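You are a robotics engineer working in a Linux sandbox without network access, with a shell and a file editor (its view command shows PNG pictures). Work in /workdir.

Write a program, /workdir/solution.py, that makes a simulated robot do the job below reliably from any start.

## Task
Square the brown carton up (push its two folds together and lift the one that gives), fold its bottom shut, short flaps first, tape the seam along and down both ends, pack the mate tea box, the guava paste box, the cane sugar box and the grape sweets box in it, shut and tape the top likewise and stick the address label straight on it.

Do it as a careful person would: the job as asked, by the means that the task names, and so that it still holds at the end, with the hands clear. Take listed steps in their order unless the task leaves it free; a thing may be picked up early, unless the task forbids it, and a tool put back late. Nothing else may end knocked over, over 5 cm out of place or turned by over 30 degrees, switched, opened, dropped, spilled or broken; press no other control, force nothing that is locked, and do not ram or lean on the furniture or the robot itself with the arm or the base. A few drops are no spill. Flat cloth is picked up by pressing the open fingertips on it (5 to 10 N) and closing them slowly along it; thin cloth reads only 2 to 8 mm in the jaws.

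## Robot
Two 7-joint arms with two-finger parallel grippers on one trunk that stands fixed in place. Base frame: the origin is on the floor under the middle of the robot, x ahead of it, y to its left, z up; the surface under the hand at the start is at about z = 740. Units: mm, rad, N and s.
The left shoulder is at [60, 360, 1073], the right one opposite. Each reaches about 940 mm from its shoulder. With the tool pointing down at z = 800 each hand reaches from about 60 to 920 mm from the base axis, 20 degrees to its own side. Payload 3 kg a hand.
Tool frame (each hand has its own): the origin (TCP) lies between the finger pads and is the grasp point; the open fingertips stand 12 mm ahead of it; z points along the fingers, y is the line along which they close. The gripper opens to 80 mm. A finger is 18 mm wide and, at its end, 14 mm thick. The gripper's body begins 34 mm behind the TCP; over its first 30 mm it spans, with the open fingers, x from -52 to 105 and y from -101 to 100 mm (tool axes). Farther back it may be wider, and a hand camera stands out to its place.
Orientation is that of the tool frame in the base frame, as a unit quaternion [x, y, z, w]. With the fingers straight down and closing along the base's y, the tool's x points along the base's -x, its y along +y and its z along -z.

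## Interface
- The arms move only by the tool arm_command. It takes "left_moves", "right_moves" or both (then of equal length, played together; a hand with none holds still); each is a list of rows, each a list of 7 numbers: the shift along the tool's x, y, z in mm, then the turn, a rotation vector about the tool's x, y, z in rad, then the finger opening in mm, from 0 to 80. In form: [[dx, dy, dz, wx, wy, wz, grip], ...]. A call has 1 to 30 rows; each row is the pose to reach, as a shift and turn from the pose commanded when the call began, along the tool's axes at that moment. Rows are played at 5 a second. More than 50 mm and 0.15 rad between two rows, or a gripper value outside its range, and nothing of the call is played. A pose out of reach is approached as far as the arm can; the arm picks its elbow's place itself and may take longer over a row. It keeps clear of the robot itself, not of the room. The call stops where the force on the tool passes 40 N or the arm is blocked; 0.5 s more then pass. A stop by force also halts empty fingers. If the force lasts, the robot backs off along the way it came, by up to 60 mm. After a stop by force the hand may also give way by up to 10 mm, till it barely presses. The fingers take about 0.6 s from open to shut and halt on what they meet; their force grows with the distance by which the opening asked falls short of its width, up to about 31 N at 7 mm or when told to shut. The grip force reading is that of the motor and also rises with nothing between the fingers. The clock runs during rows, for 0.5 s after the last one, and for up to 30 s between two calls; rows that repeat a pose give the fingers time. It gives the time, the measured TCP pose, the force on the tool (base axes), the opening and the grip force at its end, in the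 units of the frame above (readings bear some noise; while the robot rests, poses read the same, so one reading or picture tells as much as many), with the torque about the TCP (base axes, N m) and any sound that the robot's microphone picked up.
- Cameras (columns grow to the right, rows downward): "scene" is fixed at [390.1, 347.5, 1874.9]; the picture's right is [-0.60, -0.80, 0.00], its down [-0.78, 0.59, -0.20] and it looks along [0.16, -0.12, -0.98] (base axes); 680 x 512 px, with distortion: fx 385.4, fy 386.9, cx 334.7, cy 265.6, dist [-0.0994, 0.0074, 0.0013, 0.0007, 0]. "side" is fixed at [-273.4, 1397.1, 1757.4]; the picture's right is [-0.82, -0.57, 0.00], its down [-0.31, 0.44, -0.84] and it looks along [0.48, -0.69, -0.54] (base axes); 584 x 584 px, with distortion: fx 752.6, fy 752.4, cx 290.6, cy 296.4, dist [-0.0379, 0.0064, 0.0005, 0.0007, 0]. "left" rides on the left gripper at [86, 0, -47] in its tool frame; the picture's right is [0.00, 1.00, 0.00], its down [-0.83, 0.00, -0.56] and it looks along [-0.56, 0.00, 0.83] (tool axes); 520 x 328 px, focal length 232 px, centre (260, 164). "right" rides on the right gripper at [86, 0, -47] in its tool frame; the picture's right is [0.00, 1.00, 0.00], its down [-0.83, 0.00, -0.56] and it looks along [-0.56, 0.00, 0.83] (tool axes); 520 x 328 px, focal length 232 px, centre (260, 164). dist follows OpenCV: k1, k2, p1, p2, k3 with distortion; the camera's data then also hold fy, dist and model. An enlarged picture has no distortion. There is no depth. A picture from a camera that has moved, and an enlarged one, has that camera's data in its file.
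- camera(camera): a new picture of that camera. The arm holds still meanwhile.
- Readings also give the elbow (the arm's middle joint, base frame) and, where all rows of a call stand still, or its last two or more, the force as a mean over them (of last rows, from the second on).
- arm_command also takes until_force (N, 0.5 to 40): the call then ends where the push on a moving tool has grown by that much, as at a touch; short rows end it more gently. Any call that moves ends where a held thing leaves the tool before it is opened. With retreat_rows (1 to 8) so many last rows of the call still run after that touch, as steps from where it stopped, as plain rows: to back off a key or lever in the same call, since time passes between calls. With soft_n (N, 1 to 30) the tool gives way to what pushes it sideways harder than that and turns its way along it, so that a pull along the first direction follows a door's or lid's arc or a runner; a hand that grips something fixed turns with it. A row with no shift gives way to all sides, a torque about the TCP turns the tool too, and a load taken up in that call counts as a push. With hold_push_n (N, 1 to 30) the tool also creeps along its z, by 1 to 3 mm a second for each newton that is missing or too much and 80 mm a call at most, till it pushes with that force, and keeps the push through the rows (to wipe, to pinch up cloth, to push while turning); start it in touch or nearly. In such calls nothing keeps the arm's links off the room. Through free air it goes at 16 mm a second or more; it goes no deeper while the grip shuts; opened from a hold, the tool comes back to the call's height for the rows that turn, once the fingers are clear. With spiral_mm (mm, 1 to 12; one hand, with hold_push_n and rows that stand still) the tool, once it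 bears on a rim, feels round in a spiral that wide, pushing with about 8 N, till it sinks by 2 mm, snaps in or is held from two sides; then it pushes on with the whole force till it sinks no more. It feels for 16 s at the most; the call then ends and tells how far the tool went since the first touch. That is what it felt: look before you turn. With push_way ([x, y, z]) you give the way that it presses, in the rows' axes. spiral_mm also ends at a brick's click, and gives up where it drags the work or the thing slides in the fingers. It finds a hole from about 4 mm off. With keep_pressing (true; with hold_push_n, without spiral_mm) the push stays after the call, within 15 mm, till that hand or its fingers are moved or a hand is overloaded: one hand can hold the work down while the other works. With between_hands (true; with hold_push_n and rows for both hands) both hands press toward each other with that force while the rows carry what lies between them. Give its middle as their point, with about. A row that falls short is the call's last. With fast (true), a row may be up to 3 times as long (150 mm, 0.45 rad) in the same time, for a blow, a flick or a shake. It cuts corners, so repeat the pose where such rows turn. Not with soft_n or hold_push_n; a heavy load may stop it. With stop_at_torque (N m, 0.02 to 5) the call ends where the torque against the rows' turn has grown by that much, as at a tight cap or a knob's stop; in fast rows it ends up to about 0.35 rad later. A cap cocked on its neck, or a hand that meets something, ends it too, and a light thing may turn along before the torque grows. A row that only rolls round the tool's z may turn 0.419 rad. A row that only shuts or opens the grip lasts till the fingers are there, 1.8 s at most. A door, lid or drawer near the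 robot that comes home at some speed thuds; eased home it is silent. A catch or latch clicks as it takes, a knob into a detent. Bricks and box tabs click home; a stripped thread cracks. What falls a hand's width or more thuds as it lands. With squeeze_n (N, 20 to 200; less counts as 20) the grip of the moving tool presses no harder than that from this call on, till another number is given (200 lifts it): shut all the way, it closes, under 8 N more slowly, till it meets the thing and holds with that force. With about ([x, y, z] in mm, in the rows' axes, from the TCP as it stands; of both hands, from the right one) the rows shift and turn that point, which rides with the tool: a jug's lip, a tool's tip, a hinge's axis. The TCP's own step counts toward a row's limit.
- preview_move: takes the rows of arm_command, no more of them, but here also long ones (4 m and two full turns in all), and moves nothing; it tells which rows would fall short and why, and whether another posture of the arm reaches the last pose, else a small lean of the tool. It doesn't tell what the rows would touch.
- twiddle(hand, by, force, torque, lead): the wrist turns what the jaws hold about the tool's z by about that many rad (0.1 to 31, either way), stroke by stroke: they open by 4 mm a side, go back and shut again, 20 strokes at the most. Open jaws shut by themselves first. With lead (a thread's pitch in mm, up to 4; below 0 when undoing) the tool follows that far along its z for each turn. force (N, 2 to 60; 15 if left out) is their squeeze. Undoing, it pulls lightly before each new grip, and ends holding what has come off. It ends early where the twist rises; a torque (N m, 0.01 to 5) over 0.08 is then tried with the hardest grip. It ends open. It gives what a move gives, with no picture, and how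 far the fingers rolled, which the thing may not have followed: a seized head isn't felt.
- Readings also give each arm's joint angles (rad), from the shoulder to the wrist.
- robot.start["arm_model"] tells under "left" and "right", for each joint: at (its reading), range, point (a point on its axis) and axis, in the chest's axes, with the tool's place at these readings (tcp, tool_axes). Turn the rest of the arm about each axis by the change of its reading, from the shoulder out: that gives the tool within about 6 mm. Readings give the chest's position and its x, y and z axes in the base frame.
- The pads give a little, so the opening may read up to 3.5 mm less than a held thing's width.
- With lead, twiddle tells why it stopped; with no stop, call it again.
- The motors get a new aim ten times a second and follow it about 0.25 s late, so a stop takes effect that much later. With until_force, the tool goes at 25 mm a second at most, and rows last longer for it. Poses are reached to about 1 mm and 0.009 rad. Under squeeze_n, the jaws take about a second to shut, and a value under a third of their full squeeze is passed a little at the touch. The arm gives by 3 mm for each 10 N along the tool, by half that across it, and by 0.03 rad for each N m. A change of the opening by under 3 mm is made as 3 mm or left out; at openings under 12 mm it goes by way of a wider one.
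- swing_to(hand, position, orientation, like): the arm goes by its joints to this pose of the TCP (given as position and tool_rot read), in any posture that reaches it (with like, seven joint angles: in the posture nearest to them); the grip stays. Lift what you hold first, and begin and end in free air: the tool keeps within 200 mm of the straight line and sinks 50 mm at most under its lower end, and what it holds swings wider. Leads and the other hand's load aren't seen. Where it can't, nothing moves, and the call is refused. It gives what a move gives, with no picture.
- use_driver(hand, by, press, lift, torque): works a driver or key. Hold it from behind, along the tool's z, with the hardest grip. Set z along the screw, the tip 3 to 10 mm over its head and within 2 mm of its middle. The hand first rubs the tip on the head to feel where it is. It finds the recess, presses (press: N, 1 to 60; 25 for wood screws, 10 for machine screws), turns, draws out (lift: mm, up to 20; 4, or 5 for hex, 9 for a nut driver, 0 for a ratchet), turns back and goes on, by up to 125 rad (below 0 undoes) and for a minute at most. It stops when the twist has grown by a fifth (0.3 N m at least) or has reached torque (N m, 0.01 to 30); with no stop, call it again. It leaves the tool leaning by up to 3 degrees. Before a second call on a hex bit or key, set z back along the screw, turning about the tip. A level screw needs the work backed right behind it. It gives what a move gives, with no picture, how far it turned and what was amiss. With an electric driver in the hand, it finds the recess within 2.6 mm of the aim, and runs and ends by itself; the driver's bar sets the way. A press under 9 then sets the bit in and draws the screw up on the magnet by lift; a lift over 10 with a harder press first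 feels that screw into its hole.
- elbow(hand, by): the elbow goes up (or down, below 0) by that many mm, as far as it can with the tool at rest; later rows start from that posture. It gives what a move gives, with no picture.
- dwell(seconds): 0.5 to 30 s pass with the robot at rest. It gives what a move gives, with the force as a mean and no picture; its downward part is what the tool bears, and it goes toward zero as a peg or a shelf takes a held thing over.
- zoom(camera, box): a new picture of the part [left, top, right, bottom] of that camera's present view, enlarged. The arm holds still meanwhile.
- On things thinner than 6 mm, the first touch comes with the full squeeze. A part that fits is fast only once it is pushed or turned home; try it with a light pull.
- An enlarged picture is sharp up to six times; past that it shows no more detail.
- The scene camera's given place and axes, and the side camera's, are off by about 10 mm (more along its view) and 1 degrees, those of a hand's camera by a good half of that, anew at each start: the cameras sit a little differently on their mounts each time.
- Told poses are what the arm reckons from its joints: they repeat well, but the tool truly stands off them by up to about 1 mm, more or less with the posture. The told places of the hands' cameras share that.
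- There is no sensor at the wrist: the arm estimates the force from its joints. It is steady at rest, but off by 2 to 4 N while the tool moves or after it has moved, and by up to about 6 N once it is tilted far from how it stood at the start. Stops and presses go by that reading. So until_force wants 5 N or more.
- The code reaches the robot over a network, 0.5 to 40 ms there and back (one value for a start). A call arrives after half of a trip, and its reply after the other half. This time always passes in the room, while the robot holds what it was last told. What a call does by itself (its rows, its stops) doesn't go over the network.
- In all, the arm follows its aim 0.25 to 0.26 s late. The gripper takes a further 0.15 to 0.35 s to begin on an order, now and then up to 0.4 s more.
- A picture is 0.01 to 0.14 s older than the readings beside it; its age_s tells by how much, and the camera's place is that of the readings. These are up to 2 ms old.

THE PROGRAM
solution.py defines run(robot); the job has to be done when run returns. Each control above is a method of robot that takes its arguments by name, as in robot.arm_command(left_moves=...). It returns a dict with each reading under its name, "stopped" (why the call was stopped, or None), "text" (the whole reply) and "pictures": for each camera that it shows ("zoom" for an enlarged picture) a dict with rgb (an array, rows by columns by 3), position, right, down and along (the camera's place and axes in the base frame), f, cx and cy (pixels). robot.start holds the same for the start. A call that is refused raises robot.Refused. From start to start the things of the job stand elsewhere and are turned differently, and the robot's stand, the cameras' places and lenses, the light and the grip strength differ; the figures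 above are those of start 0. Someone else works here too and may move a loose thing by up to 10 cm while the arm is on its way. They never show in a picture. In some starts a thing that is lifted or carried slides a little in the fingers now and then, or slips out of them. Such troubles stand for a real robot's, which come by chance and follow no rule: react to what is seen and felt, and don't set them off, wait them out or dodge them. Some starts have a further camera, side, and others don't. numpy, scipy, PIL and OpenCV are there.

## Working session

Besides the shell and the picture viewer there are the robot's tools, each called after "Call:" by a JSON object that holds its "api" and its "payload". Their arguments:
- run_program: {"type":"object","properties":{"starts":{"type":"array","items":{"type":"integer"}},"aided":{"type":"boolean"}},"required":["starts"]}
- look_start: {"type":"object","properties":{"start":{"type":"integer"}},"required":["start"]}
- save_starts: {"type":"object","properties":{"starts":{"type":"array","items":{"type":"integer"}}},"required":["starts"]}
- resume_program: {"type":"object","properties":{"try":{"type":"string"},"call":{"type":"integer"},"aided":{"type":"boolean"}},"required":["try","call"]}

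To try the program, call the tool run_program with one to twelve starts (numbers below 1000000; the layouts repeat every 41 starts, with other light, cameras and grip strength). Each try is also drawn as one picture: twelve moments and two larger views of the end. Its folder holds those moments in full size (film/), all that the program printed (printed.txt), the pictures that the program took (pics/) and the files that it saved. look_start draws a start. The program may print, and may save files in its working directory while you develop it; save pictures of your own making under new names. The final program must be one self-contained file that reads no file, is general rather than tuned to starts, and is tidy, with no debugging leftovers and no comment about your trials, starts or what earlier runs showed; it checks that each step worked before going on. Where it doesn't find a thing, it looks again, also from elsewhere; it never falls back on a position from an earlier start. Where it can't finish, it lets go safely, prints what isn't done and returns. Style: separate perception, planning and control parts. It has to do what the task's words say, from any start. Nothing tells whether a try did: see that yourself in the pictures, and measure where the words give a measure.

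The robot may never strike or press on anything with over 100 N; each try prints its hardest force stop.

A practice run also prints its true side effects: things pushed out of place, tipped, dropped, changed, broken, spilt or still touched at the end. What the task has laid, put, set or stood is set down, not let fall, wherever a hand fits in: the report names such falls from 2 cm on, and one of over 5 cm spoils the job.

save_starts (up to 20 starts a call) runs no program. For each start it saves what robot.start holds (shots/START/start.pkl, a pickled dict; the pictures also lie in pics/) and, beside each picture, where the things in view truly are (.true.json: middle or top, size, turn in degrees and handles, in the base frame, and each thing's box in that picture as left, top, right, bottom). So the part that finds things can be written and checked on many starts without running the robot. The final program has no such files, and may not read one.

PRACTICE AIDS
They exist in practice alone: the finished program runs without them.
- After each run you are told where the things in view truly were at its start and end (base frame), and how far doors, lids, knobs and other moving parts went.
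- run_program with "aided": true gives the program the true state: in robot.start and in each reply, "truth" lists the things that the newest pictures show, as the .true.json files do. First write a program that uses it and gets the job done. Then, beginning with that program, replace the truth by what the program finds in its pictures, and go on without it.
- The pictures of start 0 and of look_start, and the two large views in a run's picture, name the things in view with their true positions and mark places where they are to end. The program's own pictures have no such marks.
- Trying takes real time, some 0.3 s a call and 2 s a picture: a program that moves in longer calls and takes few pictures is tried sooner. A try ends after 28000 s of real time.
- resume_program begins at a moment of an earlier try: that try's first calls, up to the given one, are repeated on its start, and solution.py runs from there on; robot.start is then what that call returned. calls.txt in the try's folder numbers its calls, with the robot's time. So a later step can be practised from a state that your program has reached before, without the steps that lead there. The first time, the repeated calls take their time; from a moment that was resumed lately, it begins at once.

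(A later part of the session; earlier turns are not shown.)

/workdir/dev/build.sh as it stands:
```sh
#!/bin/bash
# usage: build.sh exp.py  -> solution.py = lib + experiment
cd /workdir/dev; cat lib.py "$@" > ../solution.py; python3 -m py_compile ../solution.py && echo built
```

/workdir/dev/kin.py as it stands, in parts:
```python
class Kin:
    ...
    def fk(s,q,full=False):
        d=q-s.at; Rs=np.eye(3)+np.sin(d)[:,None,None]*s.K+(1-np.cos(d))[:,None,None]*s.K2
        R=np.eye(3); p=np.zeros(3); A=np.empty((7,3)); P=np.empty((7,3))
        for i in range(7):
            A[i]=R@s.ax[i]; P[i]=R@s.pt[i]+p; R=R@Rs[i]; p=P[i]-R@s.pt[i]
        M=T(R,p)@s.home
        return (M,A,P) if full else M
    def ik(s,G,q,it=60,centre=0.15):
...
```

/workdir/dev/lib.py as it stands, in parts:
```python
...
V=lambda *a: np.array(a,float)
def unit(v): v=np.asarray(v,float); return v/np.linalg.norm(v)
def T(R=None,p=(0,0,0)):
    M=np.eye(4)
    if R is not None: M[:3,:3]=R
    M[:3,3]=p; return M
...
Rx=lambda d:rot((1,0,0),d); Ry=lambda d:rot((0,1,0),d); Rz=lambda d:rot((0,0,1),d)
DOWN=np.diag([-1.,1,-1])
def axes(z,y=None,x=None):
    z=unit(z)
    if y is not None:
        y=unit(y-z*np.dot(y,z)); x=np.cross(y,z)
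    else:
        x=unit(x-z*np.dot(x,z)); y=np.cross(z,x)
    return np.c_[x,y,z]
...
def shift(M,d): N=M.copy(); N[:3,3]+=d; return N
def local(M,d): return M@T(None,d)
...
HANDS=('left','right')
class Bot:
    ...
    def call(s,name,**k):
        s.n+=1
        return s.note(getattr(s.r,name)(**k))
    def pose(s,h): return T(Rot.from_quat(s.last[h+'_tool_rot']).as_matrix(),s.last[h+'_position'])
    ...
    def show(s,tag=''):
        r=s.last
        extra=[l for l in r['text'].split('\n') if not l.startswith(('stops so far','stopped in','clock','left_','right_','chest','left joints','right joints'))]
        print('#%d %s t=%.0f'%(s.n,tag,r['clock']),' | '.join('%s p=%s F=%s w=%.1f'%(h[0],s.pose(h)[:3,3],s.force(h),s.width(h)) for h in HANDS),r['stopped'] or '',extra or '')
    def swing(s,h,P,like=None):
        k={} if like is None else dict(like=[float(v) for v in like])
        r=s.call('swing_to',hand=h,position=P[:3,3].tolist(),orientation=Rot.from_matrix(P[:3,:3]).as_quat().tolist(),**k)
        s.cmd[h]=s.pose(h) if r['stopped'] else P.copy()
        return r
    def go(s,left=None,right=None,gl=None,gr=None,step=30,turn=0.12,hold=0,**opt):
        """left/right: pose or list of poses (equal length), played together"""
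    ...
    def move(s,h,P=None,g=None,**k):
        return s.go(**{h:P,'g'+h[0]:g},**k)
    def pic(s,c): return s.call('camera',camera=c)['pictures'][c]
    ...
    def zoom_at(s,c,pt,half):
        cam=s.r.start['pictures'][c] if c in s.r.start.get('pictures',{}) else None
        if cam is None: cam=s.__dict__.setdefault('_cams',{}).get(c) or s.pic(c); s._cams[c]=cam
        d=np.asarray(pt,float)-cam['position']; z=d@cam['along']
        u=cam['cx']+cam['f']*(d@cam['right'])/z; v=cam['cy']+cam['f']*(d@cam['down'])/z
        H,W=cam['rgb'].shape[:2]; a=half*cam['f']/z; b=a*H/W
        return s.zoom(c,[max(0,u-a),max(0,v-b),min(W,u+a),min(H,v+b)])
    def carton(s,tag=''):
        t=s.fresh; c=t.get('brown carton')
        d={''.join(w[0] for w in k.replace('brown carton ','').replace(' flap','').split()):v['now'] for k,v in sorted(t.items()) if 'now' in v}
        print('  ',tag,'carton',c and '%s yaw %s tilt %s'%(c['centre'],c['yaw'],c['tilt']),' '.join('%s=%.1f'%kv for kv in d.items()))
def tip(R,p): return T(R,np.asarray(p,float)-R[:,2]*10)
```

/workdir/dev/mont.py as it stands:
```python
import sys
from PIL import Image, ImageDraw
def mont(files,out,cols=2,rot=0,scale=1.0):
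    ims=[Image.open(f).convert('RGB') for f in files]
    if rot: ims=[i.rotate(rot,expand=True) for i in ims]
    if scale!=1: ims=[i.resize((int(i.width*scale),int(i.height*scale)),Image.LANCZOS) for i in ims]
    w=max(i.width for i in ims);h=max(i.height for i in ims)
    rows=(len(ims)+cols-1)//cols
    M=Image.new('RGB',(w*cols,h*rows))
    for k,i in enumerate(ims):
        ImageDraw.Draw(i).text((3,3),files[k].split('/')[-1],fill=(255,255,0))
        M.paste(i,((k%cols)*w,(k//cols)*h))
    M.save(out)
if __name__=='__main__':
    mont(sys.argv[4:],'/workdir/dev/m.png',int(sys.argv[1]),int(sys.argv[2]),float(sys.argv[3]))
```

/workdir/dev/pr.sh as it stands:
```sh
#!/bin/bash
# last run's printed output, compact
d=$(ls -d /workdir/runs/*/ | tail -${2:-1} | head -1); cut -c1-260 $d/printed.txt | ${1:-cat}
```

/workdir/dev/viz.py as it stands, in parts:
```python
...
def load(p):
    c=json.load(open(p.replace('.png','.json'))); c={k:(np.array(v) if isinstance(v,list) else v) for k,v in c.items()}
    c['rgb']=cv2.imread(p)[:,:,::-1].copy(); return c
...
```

View /workdir/dev/m.png

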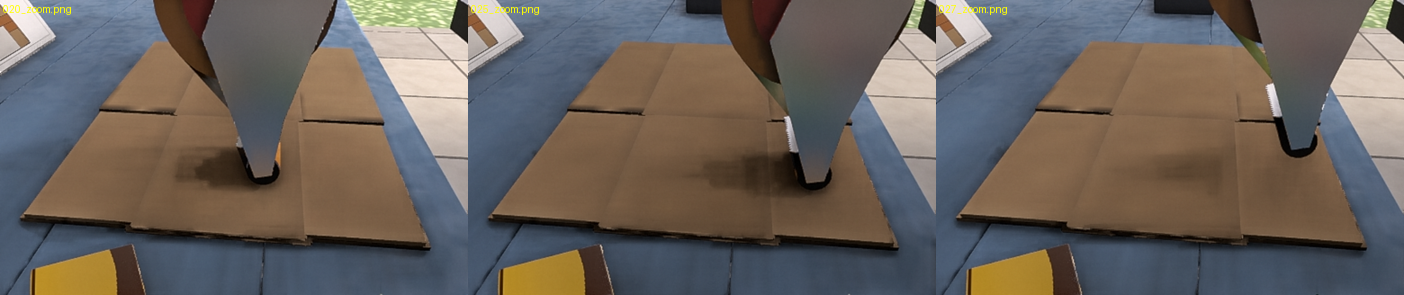

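```bash
cd /workdir; for r in 010_start0 011_start0 012_start0; do echo == $r; cut -c1-200 runs/$r/printed.txt | tail -22; tail -5 runs/$r/calls.txt | cut -c1-100; done
```

```text
== 010_start0
#17 70 t=21 l p=[560.1 266.7 782.9] F=[ 1.   0.2 -2.2] w=50.1 | r p=[545.6 -16.7 876.9] F=[ 0.5 -1.  -2.3] w=30.4  
    carton [576.0, 162.0, 742.0] yaw -90.0 tilt 0 bb=0.3 bt=0.4 bw=178.0 fb=-0.0 ft=0.0 lb=0.2 lt=0.2 lw=2.0 rb=0.1
#18 80 t=22 l p=[560.3 271.8 790.8] F=[ 1.3 -0.6 -2.7] w=50.1 | r p=[545.2   8.1 883.9] F=[ 1.3 -1.9 -2.7] w=30.4  
    carton [576.0, 162.0, 742.0] yaw -90.0 tilt 0 bb=0.3 bt=0.4 bw=178.0 fb=-0.0 ft=0.0 lb=0.2 lt=0.2 lw=2.0 rb=0.1
#19 90 t=24 l p=[560.4 279.5 800.5] F=[-0.2 -2.4  2.6] w=50.1 | r p=[545.5  33.8 885.9] F=[ 1.8  0.4 -2.7] w=30.4  
    carton [576.0, 162.0, 742.0] yaw -90.0 tilt 0 bb=0.3 bt=0.4 bw=178.0 fb=-0.0 ft=0.0 lb=0.2 lt=0.2 lw=2.0 rb=0.1
#21 100 t=26 l p=[561.  289.  810.9] F=[ 1.5 -6.2 11.5] w=50.1 | r p=[545.3  59.8 884.3] F=[ 0.9 -0.5 -1.3] w=30.4  
    carton [576.0, 162.0, 742.0] yaw -90.0 tilt 0 bb=0.3 bt=0.4 bw=178.0 fb=-0.0 ft=0.0 lb=0.2 lt=0.2 lw=2.0 rb=0.1
#22 110 t=27 l p=[561.  301.2 819.4] F=[  1.2 -11.4  25.5] w=50.1 | r p=[545.3  85.5 876.8] F=[ 1.3  0.5 -1.5] w=30.4  
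    carton [576.0, 162.0, 742.0] yaw -90.0 tilt 0 bb=0.3 bt=0.4 bw=178.0 fb=-0.0 ft=0.0 lb=0.2 lt=0.2 lw=2.0 rb=0.1
#24  t=30 l p=[560.9 301.2 819.4] F=[  1.  -11.2  26.1] w=50.1 | r p=[545.3  85.4 876.8] F=[ 1.4  0.6 -1.4] w=30.4  
#25  t=31 l p=[560.9 301.2 819.4] F=[  0.7 -11.1  25.9] w=50.1 | r p=[545.5  60.1 877. ] F=[ 2.2 -0.3 -0.6] w=30.4  
    carton [576.0, 162.0, 742.0] yaw -90.0 tilt 0 bb=0.3 bt=0.4 bw=178.0 fb=-0.0 ft=0.0 lb=0.2 lt=0.2 lw=2.0 rb=0.1
#26  t=33 l p=[560.9 301.2 819.4] F=[  0.4 -11.2  26.8] w=50.1 | r p=[545.9  35.8 876.5] F=[ 1.9 -1.  -0.8] w=30.4  
    carton [576.0, 162.0, 742.0] yaw -90.0 tilt 0 bb=0.3 bt=0.4 bw=178.0 fb=-0.0 ft=0.0 lb=0.2 lt=0.2 lw=2.0 rb=0.1
#27  t=34 l p=[560.8 301.2 819.4] F=[  1.1 -11.3  26.1] w=50.1 | r p=[545.4  10.8 877.2] F=[ 2.1  2.  -1.7] w=30.4  
    carton [576.0, 162.0, 742.0] yaw -90.0 tilt 0 bb=0.3 bt=0.4 bw=178.0 fb=-0.0 ft=0.0 lb=0.2 lt=0.2 lw=2.0 rb=0.1
#28  t=35 l p=[561.  301.3 819.4] F=[ -0.1 -12.2  26.5] w=50.1 | r p=[545.3 -14.5 876.9] F=[ 0.9  0.6 -1.9] w=30.4  
    carton [576.0, 162.0, 742.0] yaw -90.0 tilt 0 bb=0.3 bt=0.4 bw=178.0 fb=-0.0 ft=0.0 lb=0.2 lt=0.2 lw=2.0 rb=0.1
#29  t=36 l p=[560.9 301.2 819.3] F=[  1.2 -11.4  26.4] w=50.1 | r p=[545.4 -39.2 876.8] F=[ 1.   0.  -1.6] w=30.4  
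    carton [576.0, 162.0, 742.0] yaw -90.0 tilt 0 bb=0.3 bt=0.4 bw=178.0 fb=-0.0 ft=0.0 lb=0.2 lt=0.2 lw=2.0 rb=0.1
    carton [576.0, 162.0, 742.0] yaw -90.0 tilt 0 bb=0.3 bt=0.4 bw=178.0 fb=-0.0 ft=0.0 lb=0.2 lt=0.2 lw=2.0 rb=0.1
27 34.0 s arm_command
28 35.1 s arm_command
29 36.2 s arm_command
30 46.8 s dwell
31 46.8 s zoom
== 011_start0
0 0 6:2.0 10:2.0 13:2.0 15:2.0 17:2.0 20:2.0 23:2.1 26:2.8 [576.0, 154.0, 742.0] 0
3 0 5:2.0 8:2.0 11:2.0 14:2.0 15:2.0 20:2.0 22:2.4 26:2.3 29:2.3 32:2.4 34:2.4 [577.0, 153.0, 742.0] 0
3 3 7:2.0 10:2.0 13:2.0 16:2.0 18:2.0 20:2.0 23:3.6 [577.0, 152.0, 742.0] 0
6 6 9:2.0 11:2.0 14:2.0 17:2.0 19:2.0 22:3.8 [576.0, 152.0, 742.0] 0
6 0 6:2.0 8:2.0 12:2.0 14:2.0 16:2.0 19:2.0 22:2.1 24:2.7 [576.0, 151.0, 742.0] 0
0 6 8:2.0 11:2.0 14:2.0 17:2.0 20:2.0 23:2.0 26:2.0 29:3.4 [576.0, 150.0, 742.0] 0
12 12 8:2.0 11:2.0 13:2.0 16:2.1 20:2.1 23:2.1 25:2.1 28:2.1 30:2.1 33:3.3 [578.0, 150.0, 742.0] 0
-4 -4 9:2.0 11:2.0 15:2.0 17:2.0 20:2.0 22:2.0 25:2.0 28:2.0 31:2.0 33:2.0 [576.0, 149.0, 743.0] 1
82 80.7 s arm_command
83 81.7 s arm_command
84 82.6 s arm_command
85 83.5 s arm_command
86 84.4 s arm_command
== 012_start0
30 F 20.9 pre 7.8 [-0.2 20.2 -1.4] [  1.5 -21.3   3.6] None
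    carton [576.0, 154.0, 749.0] yaw -90.0 tilt 4 bb=0.0 bt=0.0 bw=153.2 fb=0.1 ft=0.0 lb=0.0 lt=0.0 lw=26.8
45 F 13.6 pre 4.7 [-0.8 12.7  0.9] [  1.7 -14.4   2.5] None
    carton [576.0, 151.0, 764.0] yaw -90.0 tilt 12 bb=0.0 bt=0.0 bw=137.0 fb=0.1 ft=0.0 lb=0.0 lt=0.0 lw=43.0
60 F 13.1 pre 4.0 [-0.5 12.6  2.3] [  1.1 -13.5   4.2] None
    carton [576.0, 146.0, 779.0] yaw -90.0 tilt 20 bb=0.0 bt=0.0 bw=121.0 fb=0.1 ft=0.0 lb=0.0 lt=0.0 lw=59.0
75 F 9.6 pre 3.5 [ 0.  11.5  3.2] [ 1.2 -7.7  2.5] None
    carton [576.0, 141.0, 790.0] yaw -90.0 tilt 26 bb=0.0 bt=0.0 bw=104.4 fb=0.1 ft=0.0 lb=0.0 lt=0.0 lw=75.6
90 F 10.1 pre 4.6 [-1.9 11.2 -2.1] [-0.1 -8.8  6.9] None
    carton [576.0, 133.0, 799.0] yaw -90.0 tilt 32 bb=0.0 bt=0.0 bw=87.5 fb=0.1 ft=0.0 lb=0.0 lt=0.0 lw=92.5
105 F 11.9 pre 5.4 [-1.7 14.7 -1.6] [-1.  -8.5 12.3] None
    carton [576.0, 127.0, 807.0] yaw -90.0 tilt 37 bb=0.0 bt=0.0 bw=70.9 fb=0.1 ft=0.0 lb=0.0 lt=0.0 lw=109.1
95 [ 0.7  4.8 -4.3] [ 1.7 -5.5  5.8]
    carton [576.0, 132.0, 800.0] yaw -90.0 tilt 32 bb=0.0 bt=0.0 bw=84.6 fb=0.1 lb=0.0 lt=0.0 lw=95.4 rb=-0.0 rw=95.4
85 [ 0.8  3.  -3. ] [ 1.8 -3.8  2. ]
    carton [576.0, 135.0, 795.0] yaw -90.0 tilt 29 bb=0.0 bt=0.0 bw=94.8 fb=0.1 lb=0.0 lt=0.0 lw=85.2 rb=-0.0 rw=85.2
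75 [ 0.3  1.1 -1.5] [ 2.6 -2.6 -0.3]
    carton [576.0, 139.0, 789.0] yaw -90.0 tilt 26 bb=0.0 bt=0.0 bw=104.3 fb=0.1 lb=0.0 lt=0.0 lw=75.7 rb=-0.0 rw=75.7
65 [-0.1  1.7 -1.2] [ 2.1  0.  -0.4]
    carton [575.0, 142.0, 782.0] yaw -90.0 tilt 22 bb=0.0 bt=0.0 bw=114.3 fb=0.1 lb=0.0 lt=0.0 lw=65.7 rb=-0.0 rw=65.7
55 [ 0.1  1.3 -1.4] [ 0.5 -1.3 -0.1]
    carton [576.0, 145.0, 774.0] yaw -90.0 tilt 17 bb=0.0 bw=124.8 fb=0.1 lb=0.0 lt=0.0 lw=55.2 rb=-0.0 rw=55.2
18 22.6 s arm_command
19 23.9 s arm_command
20 25.2 s arm_command
21 26.6 s arm_command
22 26.6 s zoom
```

```bash
cd /workdir; cat runs/012_start0/calls.txt | cut -c1-60; ls runs/012_start0/pics runs/012_start0/film; python3 dev/mont.py 3 0 0.8 $(ls runs/012_start0/pics/*zoom.png)
```

```text
1 3.5 s arm_command
2 3.5 s camera
3 5.8 s arm_command
4 7.2 s arm_command
5 8.3 s arm_command
6 9.2 s arm_command
7 10.1 s arm_command
8 11.3 s arm_command
9 12.4 s arm_command
10 13.5 s arm_command
11 14.8 s arm_command
12 16.1 s arm_command
13 17.3 s arm_command
14 18.6 s arm_command
15 19.9 s arm_command
16 19.9 s zoom
17 21.3 s arm_command
18 22.6 s arm_command
19 23.9 s arm_command
20 25.2 s arm_command
21 26.6 s arm_command
22 26.6 s zoom
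runs/012_start0/film:
00_0s.png
01_4s.png
02_4s.png
03_9s.png
04_9s.png
05_15s.png
06_15s.png
07_20s.png
08_20s.png
09_25s.png
10_25s.png
11_27s.png

runs/012_start0/pics:
000_left.json
000_left.png
000_right.json
000_right.png
000_scene.json
000_scene.png
000_side.json
000_side.png
002_scene.json
002_scene.png
019_zoom.json
019_zoom.png
026_zoom.json
026_zoom.png
```

View /workdir/dev/m.png

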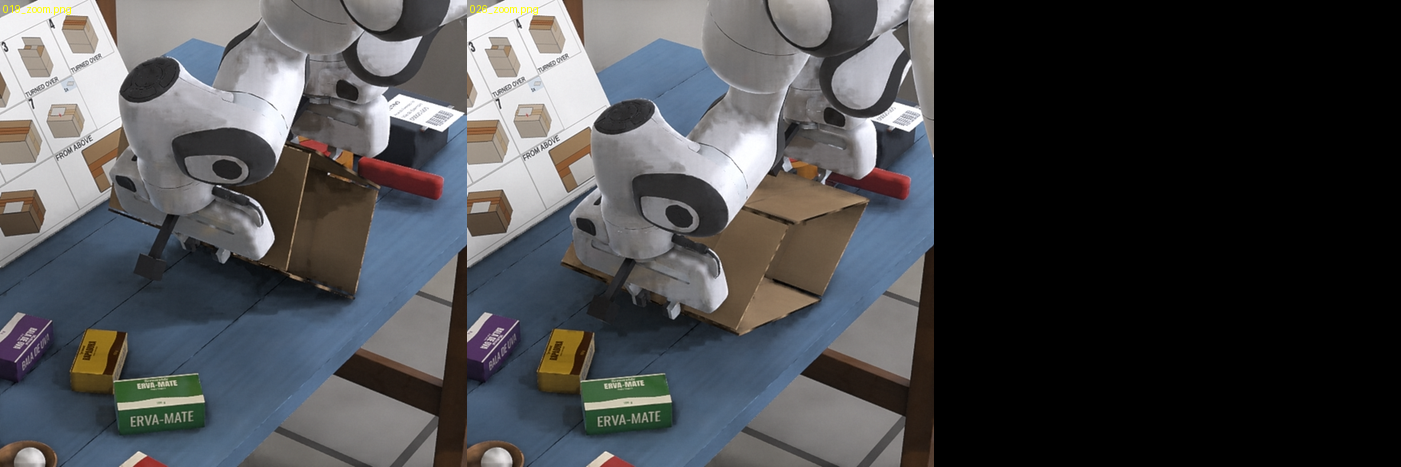

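```bash
cd /workdir; cat > dev/sq.py <<'E'
def square(b,table):
    R0=Rz(-90)@DOWN; RR0=Rz(90)@DOWN
    c=b.truth['brown carton']; X,Y=c['centre'][:2]
    b.go(left=T(R0,(X-25,Y+135,900)),right=T(RR0,(X-25,Y-280,900)),gl=30,gr=30); b.pic('scene')
    def fin(t,side,y,z,below=0):
        R=Rx(-t)@(R0 if side>0 else RR0)
        return tip(R,V(X-25,y,z)+9*R[:,0]+below*R[:,2])
    b.go(left=fin(4.5,1,Y+116,790),right=fin(4.5,-1,Y-266,790),step=30)
    b.go(left=fin(4.5,1,Y+116,743),right=fin(4.5,-1,Y-266,742),hold=1,step=8); b.show()
    st=dict(pre=0)
    def place(th,lift,tl,tr,pre,below):
        H=V(Y-110,744); a=np.radians(lift); h=np.radians(th/2)
        L=H+220*V(np.cos(a),np.sin(a)); R=H+150*V(-np.cos(np.radians(th)-a),np.sin(np.radians(th)-a))
        u=unit(L-R); L=L+u*(3.6*np.sin(h)-pre); R=R-u*(3.6*np.sin(h)-pre)
        return fin(tl,1,L[0],L[1],below[0]),fin(tr,-1,R[0],R[1],below[1])
    def force():
        u=unit(b.pose('left')[:3,3]-b.pose('right')[:3,3]); return (b.force('left')-b.force('right'))@u/2
    for F,n in ((12,1),(28,1),(32,1)):
        st['pre']+=(F-force())*.45
        l,r=place(2,0,4.5,4.5,st['pre'],(1,7)); b.go(left=l,right=r,hold=1,step=4); print(force())
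    def step(th,lift,tl,tr,F):
        st['pre']+=np.clip((F-force())*.45,-6,2) if F else 0
        l,r=place(th,lift,tl,tr,st['pre'],(min(6,1+max(0,lift)*2) if th<40 else 6,7+min(3,lift) if th<40 else 10)); b.go(left=l,right=r,hold=1,step=12); print(th,'F %.1f pre %.1f'%(force(),st['pre']),b.force('left'),b.force('right'),b.last['stopped']); b.carton()
    for row in table: step(*row)
    return step
E
cat > dev/e1.py <<'E'
def run(robot):
    b=Bot(robot)
    step=square(b,((6,0,4.5,4.5,32),(12,0,5,5,28),(20,2,6,5,22),(30,6,8,4,18),(45,14,10,2,14),(60,22,13,0,0),(75,28,16,0,0),(90,34,20,0,0),(105,39,26,-3,0),(115,42,32,-5,0),(125,44,38,-5,0),(135,46,44,-5,0)))
    b.zoom_at('side',(550,100,850),300)
    for row in ((125,44,38,-5,0),(110,40,30,-3,0),(100,37,25,0,0),(90,34,20,0,0),(80,30,18,0,0),(80,15,25,0,0),(80,2,35,0,0)): step(*row)
    b.zoom_at('side',(550,100,850),300)
    b.go(left=shift(b.cmd['left'],V(0,25,10)),right=shift(b.cmd['right'],V(0,-60,0)),step=8,hold=2); b.carton()
    b.call('dwell',seconds=10); b.carton()
E
dev/build.sh sq.py e1.py
```

```text
built
```

Call:
{"api": "run_program", "payload": {"starts": [0], "aided": true}}

```text
start 0: the program ran to its end; ended at 46 s after 30 calls; force stops 1, the hardest at 40 N; side effects: none; picture: runs/017_start0/film.png
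truly, at the start (base frame, mm): brown carton middle [575.0, 155.0, 742.0], turned -90.0 degrees; mate tea box middle [506.0, 385.0, 759.0], turned -136.0 degrees; brown carton inside top [520.0, 155.0, 818.0], turned -90.0 degrees; guava paste box middle [439.0, 528.0, 757.0], turned 87.0 degrees; cane sugar box middle [619.0, 355.0, 755.0], turned -63.0 degrees; grape sweets box middle [719.0, 391.0, 756.0], turned 103.0 degrees; address label middle [565.0, -370.0, 815.0], turned -90.0 degrees; brown carton back top flap middle [674.0, 5.0, 751.0], turned to 0.0 degrees (shut 90.0, open 0.0); brown carton back wall middle [575.0, 5.0, 751.0], turned to 178.0 degrees (shut 90.0, open 0.0); red tape gun middle [614.0, -218.0, 769.0], turned 5.0 degrees; brown carton back bottom flap middle [476.0, 5.0, 751.0], turned to 0.0 degrees (shut 90.0, open 0.0); brown carton front top flap middle [674.0, 155.0, 742.0], turned to 0.0 degrees (shut 90.0, open 0.0); brown carton left top flap middle [670.0, 190.0, 748.0], turned to 0.0 degrees (shut 90.0, open 0.0); brown carton left bottom flap middle [480.0, 190.0, 748.0], turned to 0.0 degrees (shut 90.0, open 0.0); table football ball middle [557.0, 554.0, 763.0], turned -176.0 degrees; brown carton left wall middle [575.0, 190.0, 748.0], turned to 2.0 degrees (shut 90.0, open 0.0)
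truly, at the end (base frame, mm): brown carton middle [574.0, 145.0, 742.0], turned -90.0 degrees; mate tea box middle [505.0, 386.0, 759.0], turned -136.0 degrees; brown carton inside top [519.0, 145.0, 818.0], turned -90.0 degrees; guava paste box middle [439.0, 528.0, 757.0], turned 87.0 degrees; cane sugar box middle [619.0, 355.0, 755.0], turned -63.0 degrees; grape sweets box middle [719.0, 391.0, 756.0], turned 103.0 degrees; address label middle [565.0, -370.0, 815.0], turned -90.0 degrees; brown carton left wall middle [573.0, 244.0, 818.0], turned to 79.8 degrees (shut 90.0, open 0.0); brown carton left bottom flap middle [479.0, 244.0, 818.0], turned to 0.0 degrees (shut 90.0, open 0.0); brown carton right wall middle [574.0, 20.0, 817.0], turned to 79.8 degrees (shut 90.0, open 0.0); brown carton left top flap middle [668.0, 244.0, 818.0], turned to 0.0 degrees (shut 90.0, open 0.0); brown carton right bottom flap middle [479.0, 20.0, 817.0], turned to -0.0 degrees (shut 90.0, open 0.0); brown carton right top flap middle [669.0, 21.0, 817.0], turned to -0.0 degrees (shut 90.0, open 0.0); brown carton front bottom flap middle [475.0, 145.0, 742.0], turned to 0.1 degrees (shut 90.0, open 0.0); brown carton back wall middle [574.0, 119.0, 893.0], turned to 100.2 degrees (shut 90.0, open 0.0); brown carton front top flap middle [673.0, 146.0, 742.0], turned to 0.1 degrees (shut 90.0, open 0.0)
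truly, parts that move: brown carton back top flap turns from 90 (shut) to 0 (open) degrees: 0 at the start, 0 to 0 on the way, 0 at the end; brown carton back wall turns from 90 (shut) to 0 (open) degrees: 178 at the start, 45 to 178 on the way, 100.2 at the end; brown carton back bottom flap turns from 90 (shut) to 0 (open) degrees: 0 at the start, 0 to 0 on the way, 0 at the end; brown carton front top flap turns from 90 (shut) to 0 (open) degrees: 0 at the start, 0 to 0.1 on the way, 0.1 at the end; brown carton left top flap turns from 90 (shut) to 0 (open) degrees: 0 at the start, 0 to 0 on the way, 0 at the end; brown carton left bottom flap turns from 90 (shut) to 0 (open) degrees: 0 at the start, 0 to 0 on the way, 0 at the end; brown carton left wall turns from 90 (shut) to 0 (open) degrees: 2 at the start, 2 to 135 on the way, 79.8 at the end; brown carton front bottom flap turns from 90 (shut) to 0 (open) degrees: 0 at the start, 0 to 0.1 on the way, 0.1 at the end
b=0.0 bt=0.0 bw=103.8 fb=0.1 ft=0.1 lb=0.0 lt=0.0 lw=76.2
90 F 6.2 pre 4.7 [ 0.9  7.1 -0.1] [ 0.4 -5.4 -1.7] None
    carton [575.0, 133.0, 801.0] yaw -90.0 tilt 33 bb=0.0 bt=0.0 bw=86.8 fb=0.1 ft=0.1 lb=0.0 lt=0.0 lw=93.2
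105 F 2.7 pre 4.7 [ 0.2  2.2 -2.7] [ 0.8 -3.3 -1.6] None
    carton [575.0, 124.0, 809.0] yaw -90.0 tilt 38 bb=0.0 bt=0.0 bw=70.5 fb=0.1 ft=0.1 lb=0.0 lt=0.0 lw=109.5
115 F 1.7 pre 4.7 [ 0.9  1.7 -3.6] [ 1.6 -1.7 -2.3] None
    carton [575.0, 119.0, 814.0] yaw -90.0 tilt 40 bb=0.0 bt=0.0 bw=60.4 fb=0.1 ft=0.1 lb=0.0 lt=0.0 lw=119.6
125 F 2.5 pre 4.7 [ 0.3  2.3 -3.8] [ 1.3 -2.8 -0.6] None
    carton [575.0, 117.0, 816.0] yaw -90.0 tilt 43 bb=0.0 bt=0.0 bw=50.4 fb=0.1 ft=0.0 lb=0.0 lt=0.0 lw=129.6
135 F 15.0 pre 4.7 [-0.3 14.6 -2.4] [  1.7 -15.4  -2.7] None
    carton [576.0, 122.0, 820.0] yaw -90.0 tilt 46 bb=0.0 bt=0.0 bw=45.0 fb=0.1 ft=0.0 lb=0.0 lt=0.0 lw=135.0
125 F 1.4 pre 4.7 [ 0.   2.2 -2.7] [ 2.3 -0.6 -1. ] None
    carton [574.0, 116.0, 816.0] yaw -90.0 tilt 43 bb=0.0 bt=0.0 bw=50.1 fb=0.1 lb=0.0 lt=0.0 lw=129.9 rb=-0.0 rw=129.9
110 F 0.7 pre 4.7 [ 0.1  0.2 -3.1] [-0.1 -1.1 -0.2] None
    carton [575.0, 122.0, 810.0] yaw -90.0 tilt 39 bb=0.0 bt=0.0 bw=65.2 fb=0.1 lb=0.0 lt=0.0 lw=114.8 rb=-0.0 rw=114.8
100 F -0.7 pre 4.7 [-0.4 -0.7 -1.8] [ 1.1  0.6 -1.7] None
    carton [574.0, 126.0, 806.0] yaw -90.0 tilt 36 bb=0.0 bt=0.0 bw=75.1 fb=0.1 lb=0.0 lt=0.0 lw=104.9 rb=-0.0 rw=104.9
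90 F 1.7 pre 4.7 [-0.3  0.9 -1.6] [ 0.9 -2.5 -1.1] None
    carton [574.0, 130.0, 801.0] yaw -90.0 tilt 33 bb=0.0 bt=0.0 bw=85.4 fb=0.1 lb=0.0 lt=0.0 lw=94.6 rb=-0.0 rw=94.6
80 F 2.0 pre 4.7 [-0.6  2.6 -0.4] [ 1.8 -1.4  1.3] None
    carton [575.0, 134.0, 795.0] yaw -90.0 tilt 29 bb=0.0 bt=0.0 bw=95.6 fb=0.1 lb=0.0 lt=0.0 lw=84.5 rb=-0.0 rw=84.4
80 F 0.0 pre 4.7 [-0.2 -0.6 -2.1] [ 2.  -0.7 -2.2] None
    carton [574.0, 143.0, 768.0] yaw -90.0 tilt 14 bb=0.0 bt=0.0 bw=95.4 fb=0.1 lb=0.0 lt=0.0 lw=84.6 rb=-0.0 rw=84.6
80 F 0.3 pre 4.7 [-0.2  0.3 -2.2] [ 0.9 -0.2 -1.7] stopped in row 4 (left hand): the force on the tool passed its limit at 40 N (the readings are from after the stop); the commanded pose is now the measured one
    carton [574.0, 145.0, 742.0] yaw -90.0 tilt 0 bb=0.0 bw=100.1 fb=0.1 ft=0.1 lb=0.0 lt=0.0 lw=79.9 rb=-0.0 rw=79.9
    carton [574.0, 145.0, 742.0] yaw -90.0 tilt 0 bw=100.2 fb=0.1 ft=0.1 lb=0.0 lt=0.0 lw=79.8 rb=-0.0 rw=79.8
    carton [574.0, 145.0, 742.0] yaw -90.0 tilt 0 bw=100.2 fb=0.1 ft=0.1 lb=0.0 lt=0.0 lw=79.8 rb=-0.0 rw=79.8
```

```bash
cd /workdir; dev/pr.sh | cut -c1-150 | head -30; python3 dev/mont.py 3 0 0.9 $(ls $(ls -d runs/*/ | tail -1)pics/*zoom.png)
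```

```text
#4  t=7 l p=[549.9 280.5 752.5] F=[-0.2  0.7 -1.4] w=30.2 | r p=[ 550.4 -119.4  753.4] F=[-0.7 -3.   1.5] w=30.4  
11.00114911906694
28.452804811574353
32.45420304222419
6 F 30.8 pre 13.6 [ 0.2 31.4 -1.1] [  1.1 -30.2  -1.4] None
    carton [576.0, 155.0, 742.0] yaw -90.0 tilt 0 bb=0.0 bt=0.0 bw=175.4 fb=0.0 ft=0.0 lb=0.0 lt=0.0 lw=4.6
12 F 28.7 pre 12.4 [-0.1 29.1 -2.4] [  1.5 -28.2   1.2] None
    carton [576.0, 155.0, 742.0] yaw -90.0 tilt 0 bb=0.0 bt=0.0 bw=169.1 fb=0.0 ft=0.0 lb=0.0 lt=0.0 lw=10.9
20 F 23.1 pre 9.3 [-0.5 23.4 -2.5] [  0.4 -22.7   1.7] None
    carton [575.0, 155.0, 744.0] yaw -90.0 tilt 1 bb=0.0 bt=0.0 bw=162.6 fb=0.1 ft=0.1 lb=0.0 lt=0.0 lw=17.4
30 F 19.0 pre 7.0 [ 0.3 18.2 -1.2] [  1.1 -19.8   1.5] None
    carton [576.0, 155.0, 751.0] yaw -90.0 tilt 5 bb=0.0 bt=0.0 bw=152.7 fb=0.1 ft=0.1 lb=0.0 lt=0.0 lw=27.3
45 F 13.1 pre 4.7 [ 0.5 11.4  0.5] [  3.6 -14.6   4.4] None
    carton [576.0, 152.0, 766.0] yaw -90.0 tilt 13 bb=0.0 bt=0.0 bw=136.1 fb=0.1 ft=0.1 lb=0.0 lt=0.0 lw=43.9
60 F 12.6 pre 4.7 [ 0.3 11.   1.7] [  0.7 -14.2   2.6] None
    carton [576.0, 147.0, 781.0] yaw -90.0 tilt 21 bb=0.0 bt=0.0 bw=120.2 fb=0.1 ft=0.1 lb=0.0 lt=0.0 lw=59.8
75 F 11.8 pre 4.7 [-0.6 11.4  3.4] [  0.2 -12.1   7.8] None
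    carton [576.0, 142.0, 792.0] yaw -90.0 tilt 27 bb=0.0 bt=0.0 bw=103.8 fb=0.1 ft=0.1 lb=0.0 lt=0.0 lw=76.2
90 F 6.2 pre 4.7 [ 0.9  7.1 -0.1] [ 0.4 -5.4 -1.7] None
    carton [575.0, 133.0, 801.0] yaw -90.0 tilt 33 bb=0.0 bt=0.0 bw=86.8 fb=0.1 ft=0.1 lb=0.0 lt=0.0 lw=93.2
105 F 2.7 pre 4.7 [ 0.2  2.2 -2.7] [ 0.8 -3.3 -1.6] None
    carton [575.0, 124.0, 809.0] yaw -90.0 tilt 38 bb=0.0 bt=0.0 bw=70.5 fb=0.1 ft=0.1 lb=0.0 lt=0.0 lw=109.5
115 F 1.7 pre 4.7 [ 0.9  1.7 -3.6] [ 1.6 -1.7 -2.3] None
    carton [575.0, 119.0, 814.0] yaw -90.0 tilt 40 bb=0.0 bt=0.0 bw=60.4 fb=0.1 ft=0.1 lb=0.0 lt=0.0 lw=119.6
125 F 2.5 pre 4.7 [ 0.3  2.3 -3.8] [ 1.3 -2.8 -0.6] None
    carton [575.0, 117.0, 816.0] yaw -90.0 tilt 43 bb=0.0 bt=0.0 bw=50.4 fb=0.1 ft=0.0 lb=0.0 lt=0.0 lw=129.6
135 F 15.0 pre 4.7 [-0.3 14.6 -2.4] [  1.7 -15.4  -2.7] None
    carton [576.0, 122.0, 820.0] yaw -90.0 tilt 46 bb=0.0 bt=0.0 bw=45.0 fb=0.1 ft=0.0 lb=0.0 lt=0.0 lw=135.0
125 F 1.4 pre 4.7 [ 0.   2.2 -2.7] [ 2.3 -0.6 -1. ] None
    carton [574.0, 116.0, 816.0] yaw -90.0 tilt 43 bb=0.0 bt=0.0 bw=50.1 fb=0.1 lb=0.0 lt=0.0 lw=129.9 rb=-0.0 rw=129.9
```

View /workdir/dev/m.png

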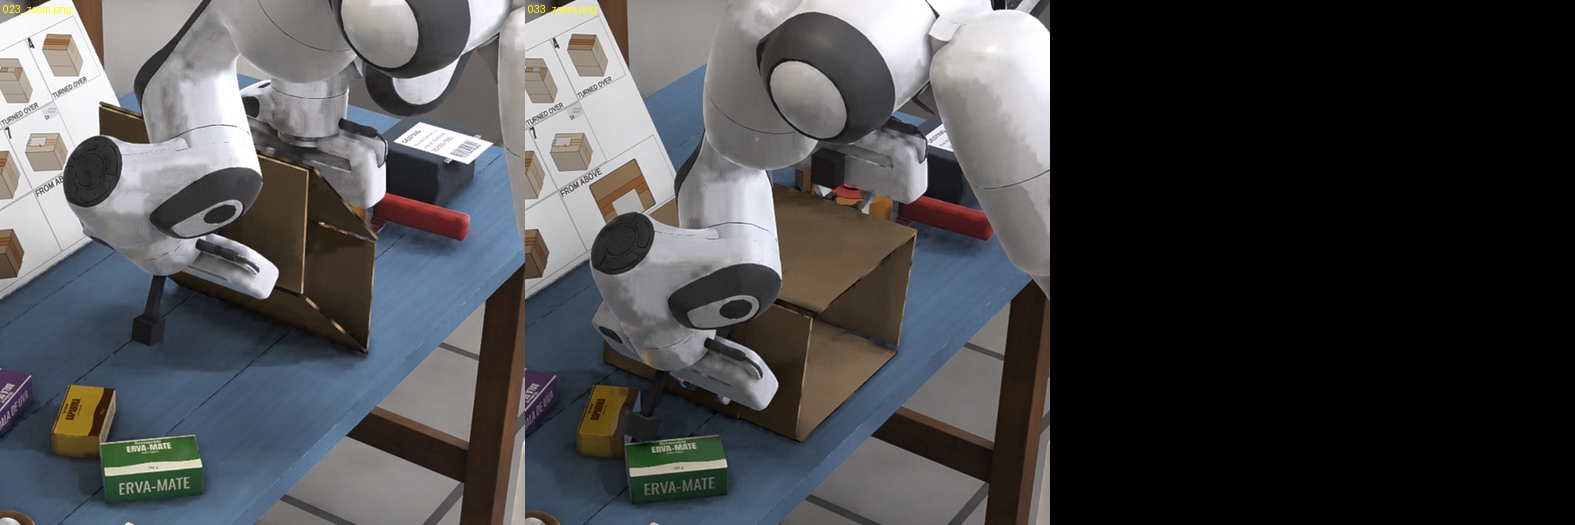

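```bash
cd /workdir
cat > dev/t3.py <<'E'
exec(open('dev/lib.py').read()); exec(open('dev/kin.py').read())
np.set_printoptions(precision=2)
s=pickle.load(open('shots/0/start.pkl','rb')); K={h:Kin(s,h) for h in HANDS}
def best(h,G,n=30,seed=0):
    k=K[h]; rng=np.random.default_rng(seed); out=[]
    for i in range(n):
        q0=k.at+rng.normal(0,.8,7) if i else k.at
        q,e,m=k.ik(G,np.clip(q0,k.rng[:,0],k.rng[:,1]))
        if e<2: out.append((m,q))
    out.sort(key=lambda t:-t[0]); return out
if __name__=='__main__':
  for yaw in (0,20,40):
   for cam in(-1,1):
    G=T(Rz(yaw)@axes(V(1,0,0),x=V(0,cam,0)),(463,119,891))
    for m,q in best('right',G)[:3]: print(yaw,cam,'%.2f'%m,q,K['right'].fk(q,True)[2][3].round())
E
python3 dev/t3.py
```

```text
0 -1 0.89 [ 1.26  0.61 -0.11  2.09 -1.91  1.35  1.18] [ 145. -126. 1284.]
0 -1 0.89 [ 1.11  0.61  0.05  2.1  -1.97  1.42  1.16] [ 167. -136. 1285.]
0 -1 0.89 [ 1.11  0.61  0.05  2.1  -1.97  1.42  1.16] [ 168. -136. 1285.]
0 1 0.95 [ 1.35  0.62 -0.21  2.09 -1.88  1.31 -1.95] [ 131. -120. 1283.]
0 1 0.95 [ 1.32  0.62 -0.17  2.09 -1.89  1.32 -1.95] [ 136. -122. 1283.]
0 1 0.87 [ 1.04  0.61  0.13  2.1  -1.99  1.45 -1.99] [ 178. -141. 1284.]
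20 -1 0.58 [ 1.55  0.59 -0.48  2.22 -2.28  1.13  1.47] [ 104. -123. 1294.]
20 -1 0.54 [ 1.34  0.55 -0.28  2.24 -2.33  1.2   1.4 ] [ 134. -139. 1302.]
20 -1 0.53 [ 1.31  0.54 -0.25  2.24 -2.33  1.22  1.4 ] [ 138. -141. 1302.]
20 1 0.49 [ 1.15  0.53 -0.08  2.25 -2.37  1.27 -1.79] [ 160. -153. 1305.]
20 1 0.39 [ 0.76  0.54  0.3   2.27 -2.47  1.39 -1.91] [ 211. -184. 1302.]
20 1 0.39 [ 0.74  0.55  0.31  2.27 -2.48  1.39 -1.91] [ 213. -185. 1302.]
40 -1 0.06 [-0.46  1.43  1.17  2.32  2.81  1.19  0.42] [ 378. -434. 1087.]
40 -1 0.06 [ 1.36  0.52 -0.4   2.32 -2.81  1.19  1.65] [ 137. -147. 1308.]
40 -1 0.05 [-0.46  1.41  1.17  2.32  2.81  1.2   0.43] [ 378. -432. 1090.]
40 1 0.07 [ 1.45  0.55 -0.48  2.31 -2.79  1.18 -1.45] [ 124. -139. 1305.]
40 1 0.02 [-0.43  1.35  1.15  2.32  2.84  1.22 -2.65] [ 378. -423. 1110.]
40 1 0.02 [-0.43  1.35  1.15  2.32  2.84  1.22 -2.65] [ 378. -423. 1110.]
```

```bash
cd /workdir; cat > dev/e1.py <<'E'
def run(robot):
    b=Bot(robot)
    b.go(left=shift(b.cmd['left'],V(0,30,150)),right=shift(b.cmd['right'],V(0,-30,80)))
    b.swing('left',T(Rz(-90)@DOWN,(560,330,1100)))
    b.pic('scene'); b.carton()
    f=b.truth['brown carton back bottom flap']['centre']
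    G=T(axes(V(1,0,0),x=V(0,-1,0)),(f[0]-38+22,f[1],f[2]))
    b.swing('right',local(G,V(0,0,-60)),like=[1.11,0.61,0.05,2.1,-1.97,1.42,1.16]); b.show()
    b.move('right',G,g=50,step=15,hold=1); b.move('right',g=0,hold=3); b.show(); b.carton()
    P=shift(G,V(0,0,120)); b.move('right',P,step=15,hold=2); b.show(); b.carton()
    b.zoom_at('side',(550,100,900),300)
    Q=T(Ry(90)@G[:3,:3],(600,40,1060)); b.move('right',Q,hold=2); b.show(); b.carton()
    Q=T(DOWN,(600,-10,1020)); b.move('right',Q,hold=2); b.show(); b.carton()
    b.zoom_at('side',(550,100,900),300)
    b.move('right',T(DOWN,(600,-10,740+274-22)),step=5,hold=2); b.show(); b.carton()
    b.move('right',g=40,hold=2); b.show(); b.carton()
    b.move('right',T(DOWN,(600,-10,1100)),hold=2); b.pic('right'); b.carton()
    b.zoom_at('side',(600,60,900),300); b.carton()
    for k,v in b.fresh.items():
        if 'carton' in k: print(v)
E
dev/build.sh e1.py
```

```text
built
```

Call:
{"api": "resume_program", "payload": {"try": "runs/017_start0", "call": 30, "aided": true}}

```text
start 0: the program ran to its end; ended at 72 s after 17 calls; force stops 1, the hardest at 40 N; side effects: none; picture: runs/018_start0/film.png
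truly, at the start (base frame, mm): brown carton middle [575.0, 155.0, 742.0], turned -90.0 degrees; mate tea box middle [506.0, 385.0, 759.0], turned -136.0 degrees; brown carton inside top [520.0, 155.0, 818.0], turned -90.0 degrees; guava paste box middle [439.0, 528.0, 757.0], turned 87.0 degrees; cane sugar box middle [619.0, 355.0, 755.0], turned -63.0 degrees; grape sweets box middle [719.0, 391.0, 756.0], turned 103.0 degrees; address label middle [565.0, -370.0, 815.0], turned -90.0 degrees; brown carton back top flap middle [674.0, 5.0, 751.0], turned to 0.0 degrees (shut 90.0, open 0.0); brown carton back wall middle [575.0, 5.0, 751.0], turned to 178.0 degrees (shut 90.0, open 0.0); red tape gun middle [614.0, -218.0, 769.0], turned 5.0 degrees; brown carton back bottom flap middle [476.0, 5.0, 751.0], turned to 0.0 degrees (shut 90.0, open 0.0); brown carton front top flap middle [674.0, 155.0, 742.0], turned to 0.0 degrees (shut 90.0, open 0.0); brown carton left top flap middle [670.0, 190.0, 748.0], turned to 0.0 degrees (shut 90.0, open 0.0); brown carton left bottom flap middle [480.0, 190.0, 748.0], turned to 0.0 degrees (shut 90.0, open 0.0); table football ball middle [557.0, 554.0, 763.0], turned -176.0 degrees; brown carton left wall middle [575.0, 190.0, 748.0], turned to 2.0 degrees (shut 90.0, open 0.0)
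truly, at the end (base frame, mm): brown carton middle [580.0, 196.0, 742.0], turned -116.0 degrees; mate tea box middle [516.0, 410.0, 759.0], turned -131.0 degrees; brown carton inside top [531.0, 221.0, 818.0], turned -116.0 degrees; guava paste box middle [439.0, 528.0, 757.0], turned 87.0 degrees; cane sugar box middle [620.0, 356.0, 755.0], turned -62.0 degrees; grape sweets box middle [719.0, 391.0, 756.0], turned 103.0 degrees; address label middle [565.0, -370.0, 815.0], turned -90.0 degrees; brown carton back bottom flap middle [480.0, 217.0, 893.0], turned to 0.7 degrees (shut 90.0, open 0.0); brown carton back top flap middle [657.0, 129.0, 893.0], turned to 0.1 degrees (shut 90.0, open 0.0); brown carton back wall middle [569.0, 173.0, 893.0], turned to 100.2 degrees (shut 90.0, open 0.0); brown carton left bottom flap middle [539.0, 326.0, 818.0], turned to 1.5 degrees (shut 90.0, open 0.0); brown carton right top flap middle [610.0, 42.0, 817.0], turned to -0.0 degrees (shut 90.0, open 0.0); brown carton left wall middle [624.0, 285.0, 818.0], turned to 79.8 degrees (shut 90.0, open 0.0); brown carton right wall middle [525.0, 84.0, 817.0], turned to 79.8 degrees (shut 90.0, open 0.0); brown carton left top flap middle [709.0, 243.0, 818.0], turned to 0.0 degrees (shut 90.0, open 0.0); brown carton right bottom flap middle [440.0, 128.0, 817.0], turned to 1.5 degrees (shut 90.0, open 0.0)
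truly, parts that move: brown carton back top flap turns from 90 (shut) to 0 (open) degrees: 0 at the start, 0 to 0.1 on the way, 0.1 at the end; brown carton back wall turns from 90 (shut) to 0 (open) degrees: 178 at the start, 45 to 178 on the way, 100.2 at the end; brown carton back bottom flap turns from 90 (shut) to 0 (open) degrees: 0 at the start, 0 to 1.5 on the way, 0.7 at the end; brown carton front top flap turns from 90 (shut) to 0 (open) degrees: 0 at the start, 0 to 0.1 on the way, 0.1 at the end; brown carton left top flap turns from 90 (shut) to 0 (open) degrees: 0 at the start, 0 to 0 on the way, 0 at the end; brown carton left bottom flap turns from 90 (shut) to 0 (open) degrees: 0 at the start, 0 to 1.5 on the way, 1.5 at the end; brown carton left wall turns from 90 (shut) to 0 (open) degrees: 2 at the start, 2 to 135 on the way, 79.8 at the end; brown carton front bottom flap turns from 90 (shut) to 0 (open) degrees: 0 at the start, 0 to 1.2 on the way, 1.2 at the end
  carton [580.0, 196.0, 742.0] yaw -116.0 tilt 0 bb=0.7 bt=0.1 bw=100.2 lb=1.5 lw=79.8 rb=1.5 rt=-0.0 rw=79.8
    carton [580.0, 196.0, 742.0] yaw -116.0 tilt 0 bb=0.7 bt=0.1 bw=100.2 lb=1.5 lt=0.0 lw=79.8 rb=1.5 rt=-0.0 rw=79.8
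    carton [580.0, 196.0, 742.0] yaw -116.0 tilt 0 bb=0.7 bt=0.1 bw=100.2 lb=1.5 lt=0.0 lw=79.8 rb=1.5 rt=-0.0 rw=79.8
{'name': 'brown carton', 'centre': [580.0, 196.0, 742.0], 'size': [220.0, 121.0, 4.0], 'yaw': -116.0, 'tilt': 0, 'foot_top_z': [740.0, 743.0]}
{'name': 'brown carton inside', 'top': [531.0, 221.0, 818.0], 'size': [208.0, 138.0], 'yaw': -116.0}
{'name': 'brown carton back bottom flap', 'centre': [480.0, 217.0, 893.0], 'handles': [[438.0, 198.0, 892.0]], 'moves': 'turns', 'axis': [-0.44, -0.9, 0.0], 'pivot': [514.0, 200.0, 893.0], 'now': 0.7, 'shut_open': [90.0, 0.0]}
{'name': 'brown carton back top flap', 'centre': [657.0, 129.0, 893.0], 'handles': [[684.0, 116.0, 893.0]], 'moves': 'turns', 'axis': [0.44, 0.9, 0.0], 'pivot': [623.0, 146.0, 893.0], 'now': 0.1, 'shut_open': [90.0, 0.0]}
{'name': 'brown carton back wall', 'centre': [569.0, 173.0, 893.0], 'moves': 'turns', 'axis': [-0.9, 0.44, 0.0], 'pivot': [520.0, 74.0, 891.0], 'now': 100.2, 'shut_open': [90.0, 0.0]}
{'name': 'brown carton left bottom flap', 'centre': [539.0, 326.0, 818.0], 'handles': [[510.0, 335.0, 841.0]], 'moves': 'turns', 'axis': [-0.08, -0.16, 0.98], 'pivot': [573.0, 310.0, 818.0], 'now': 1.5, 'shut_open': [90.0, 0.0]}
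{'name': 'brown carton right top flap', 'centre': [610.0, 42.0, 817.0], 'handles': [[636.0, 29.0, 817.0]], 'moves': 'turns', 'axis': [-0.08, -0.16, 0.98], 'pivot': [576.0, 59.0, 817.0], 'now': -0.0, 'shut_open': [90.0, 0.0]}
{'name': 'brown carton left wall', 'centre': [624.0, 285.0, 818.0], 'moves': 'turns', 'axis': [-0.9, 0.44, 0.0], 'pivot': [617.0, 271.0, 891.0], 'now': 79.8, 'shut_open': [90.0, 0.0]}
{'name': 'brown carton right wall', 'centre': [525.0, 84.0, 817.0], 'moves': 'turns', 'axis': [-0.9, 0.44, 0.0], 'pivot': [531.0, 98.0, 743.0], 'now': 79.8, 'shut_open': [90.0, 0.0]}
{'name': 'brown carton left top flap', 'centre': [709.0, 243.0, 818.0], 'handles': [[736.0, 229.0, 818.0]], 'moves': 'turns', 'axis': [0.08, 0.16, -0.98], 'pivot': [675.0, 260.0, 818.0], 'now': 0.0, 'shut_open': [90.0, 0.0]}
{'name': 'brown carton right bottom flap', 'centre': [440.0, 128.0, 817.0], 'handles': [[416.0, 145.0, 794.0]], 'moves': 'turns', 'axis': [0.08, 0.16, -0.98], 'pivot': [474.0, 110.0, 817.0], 'now': 1.5, 'shut_open': [90.0, 0.0]}
```

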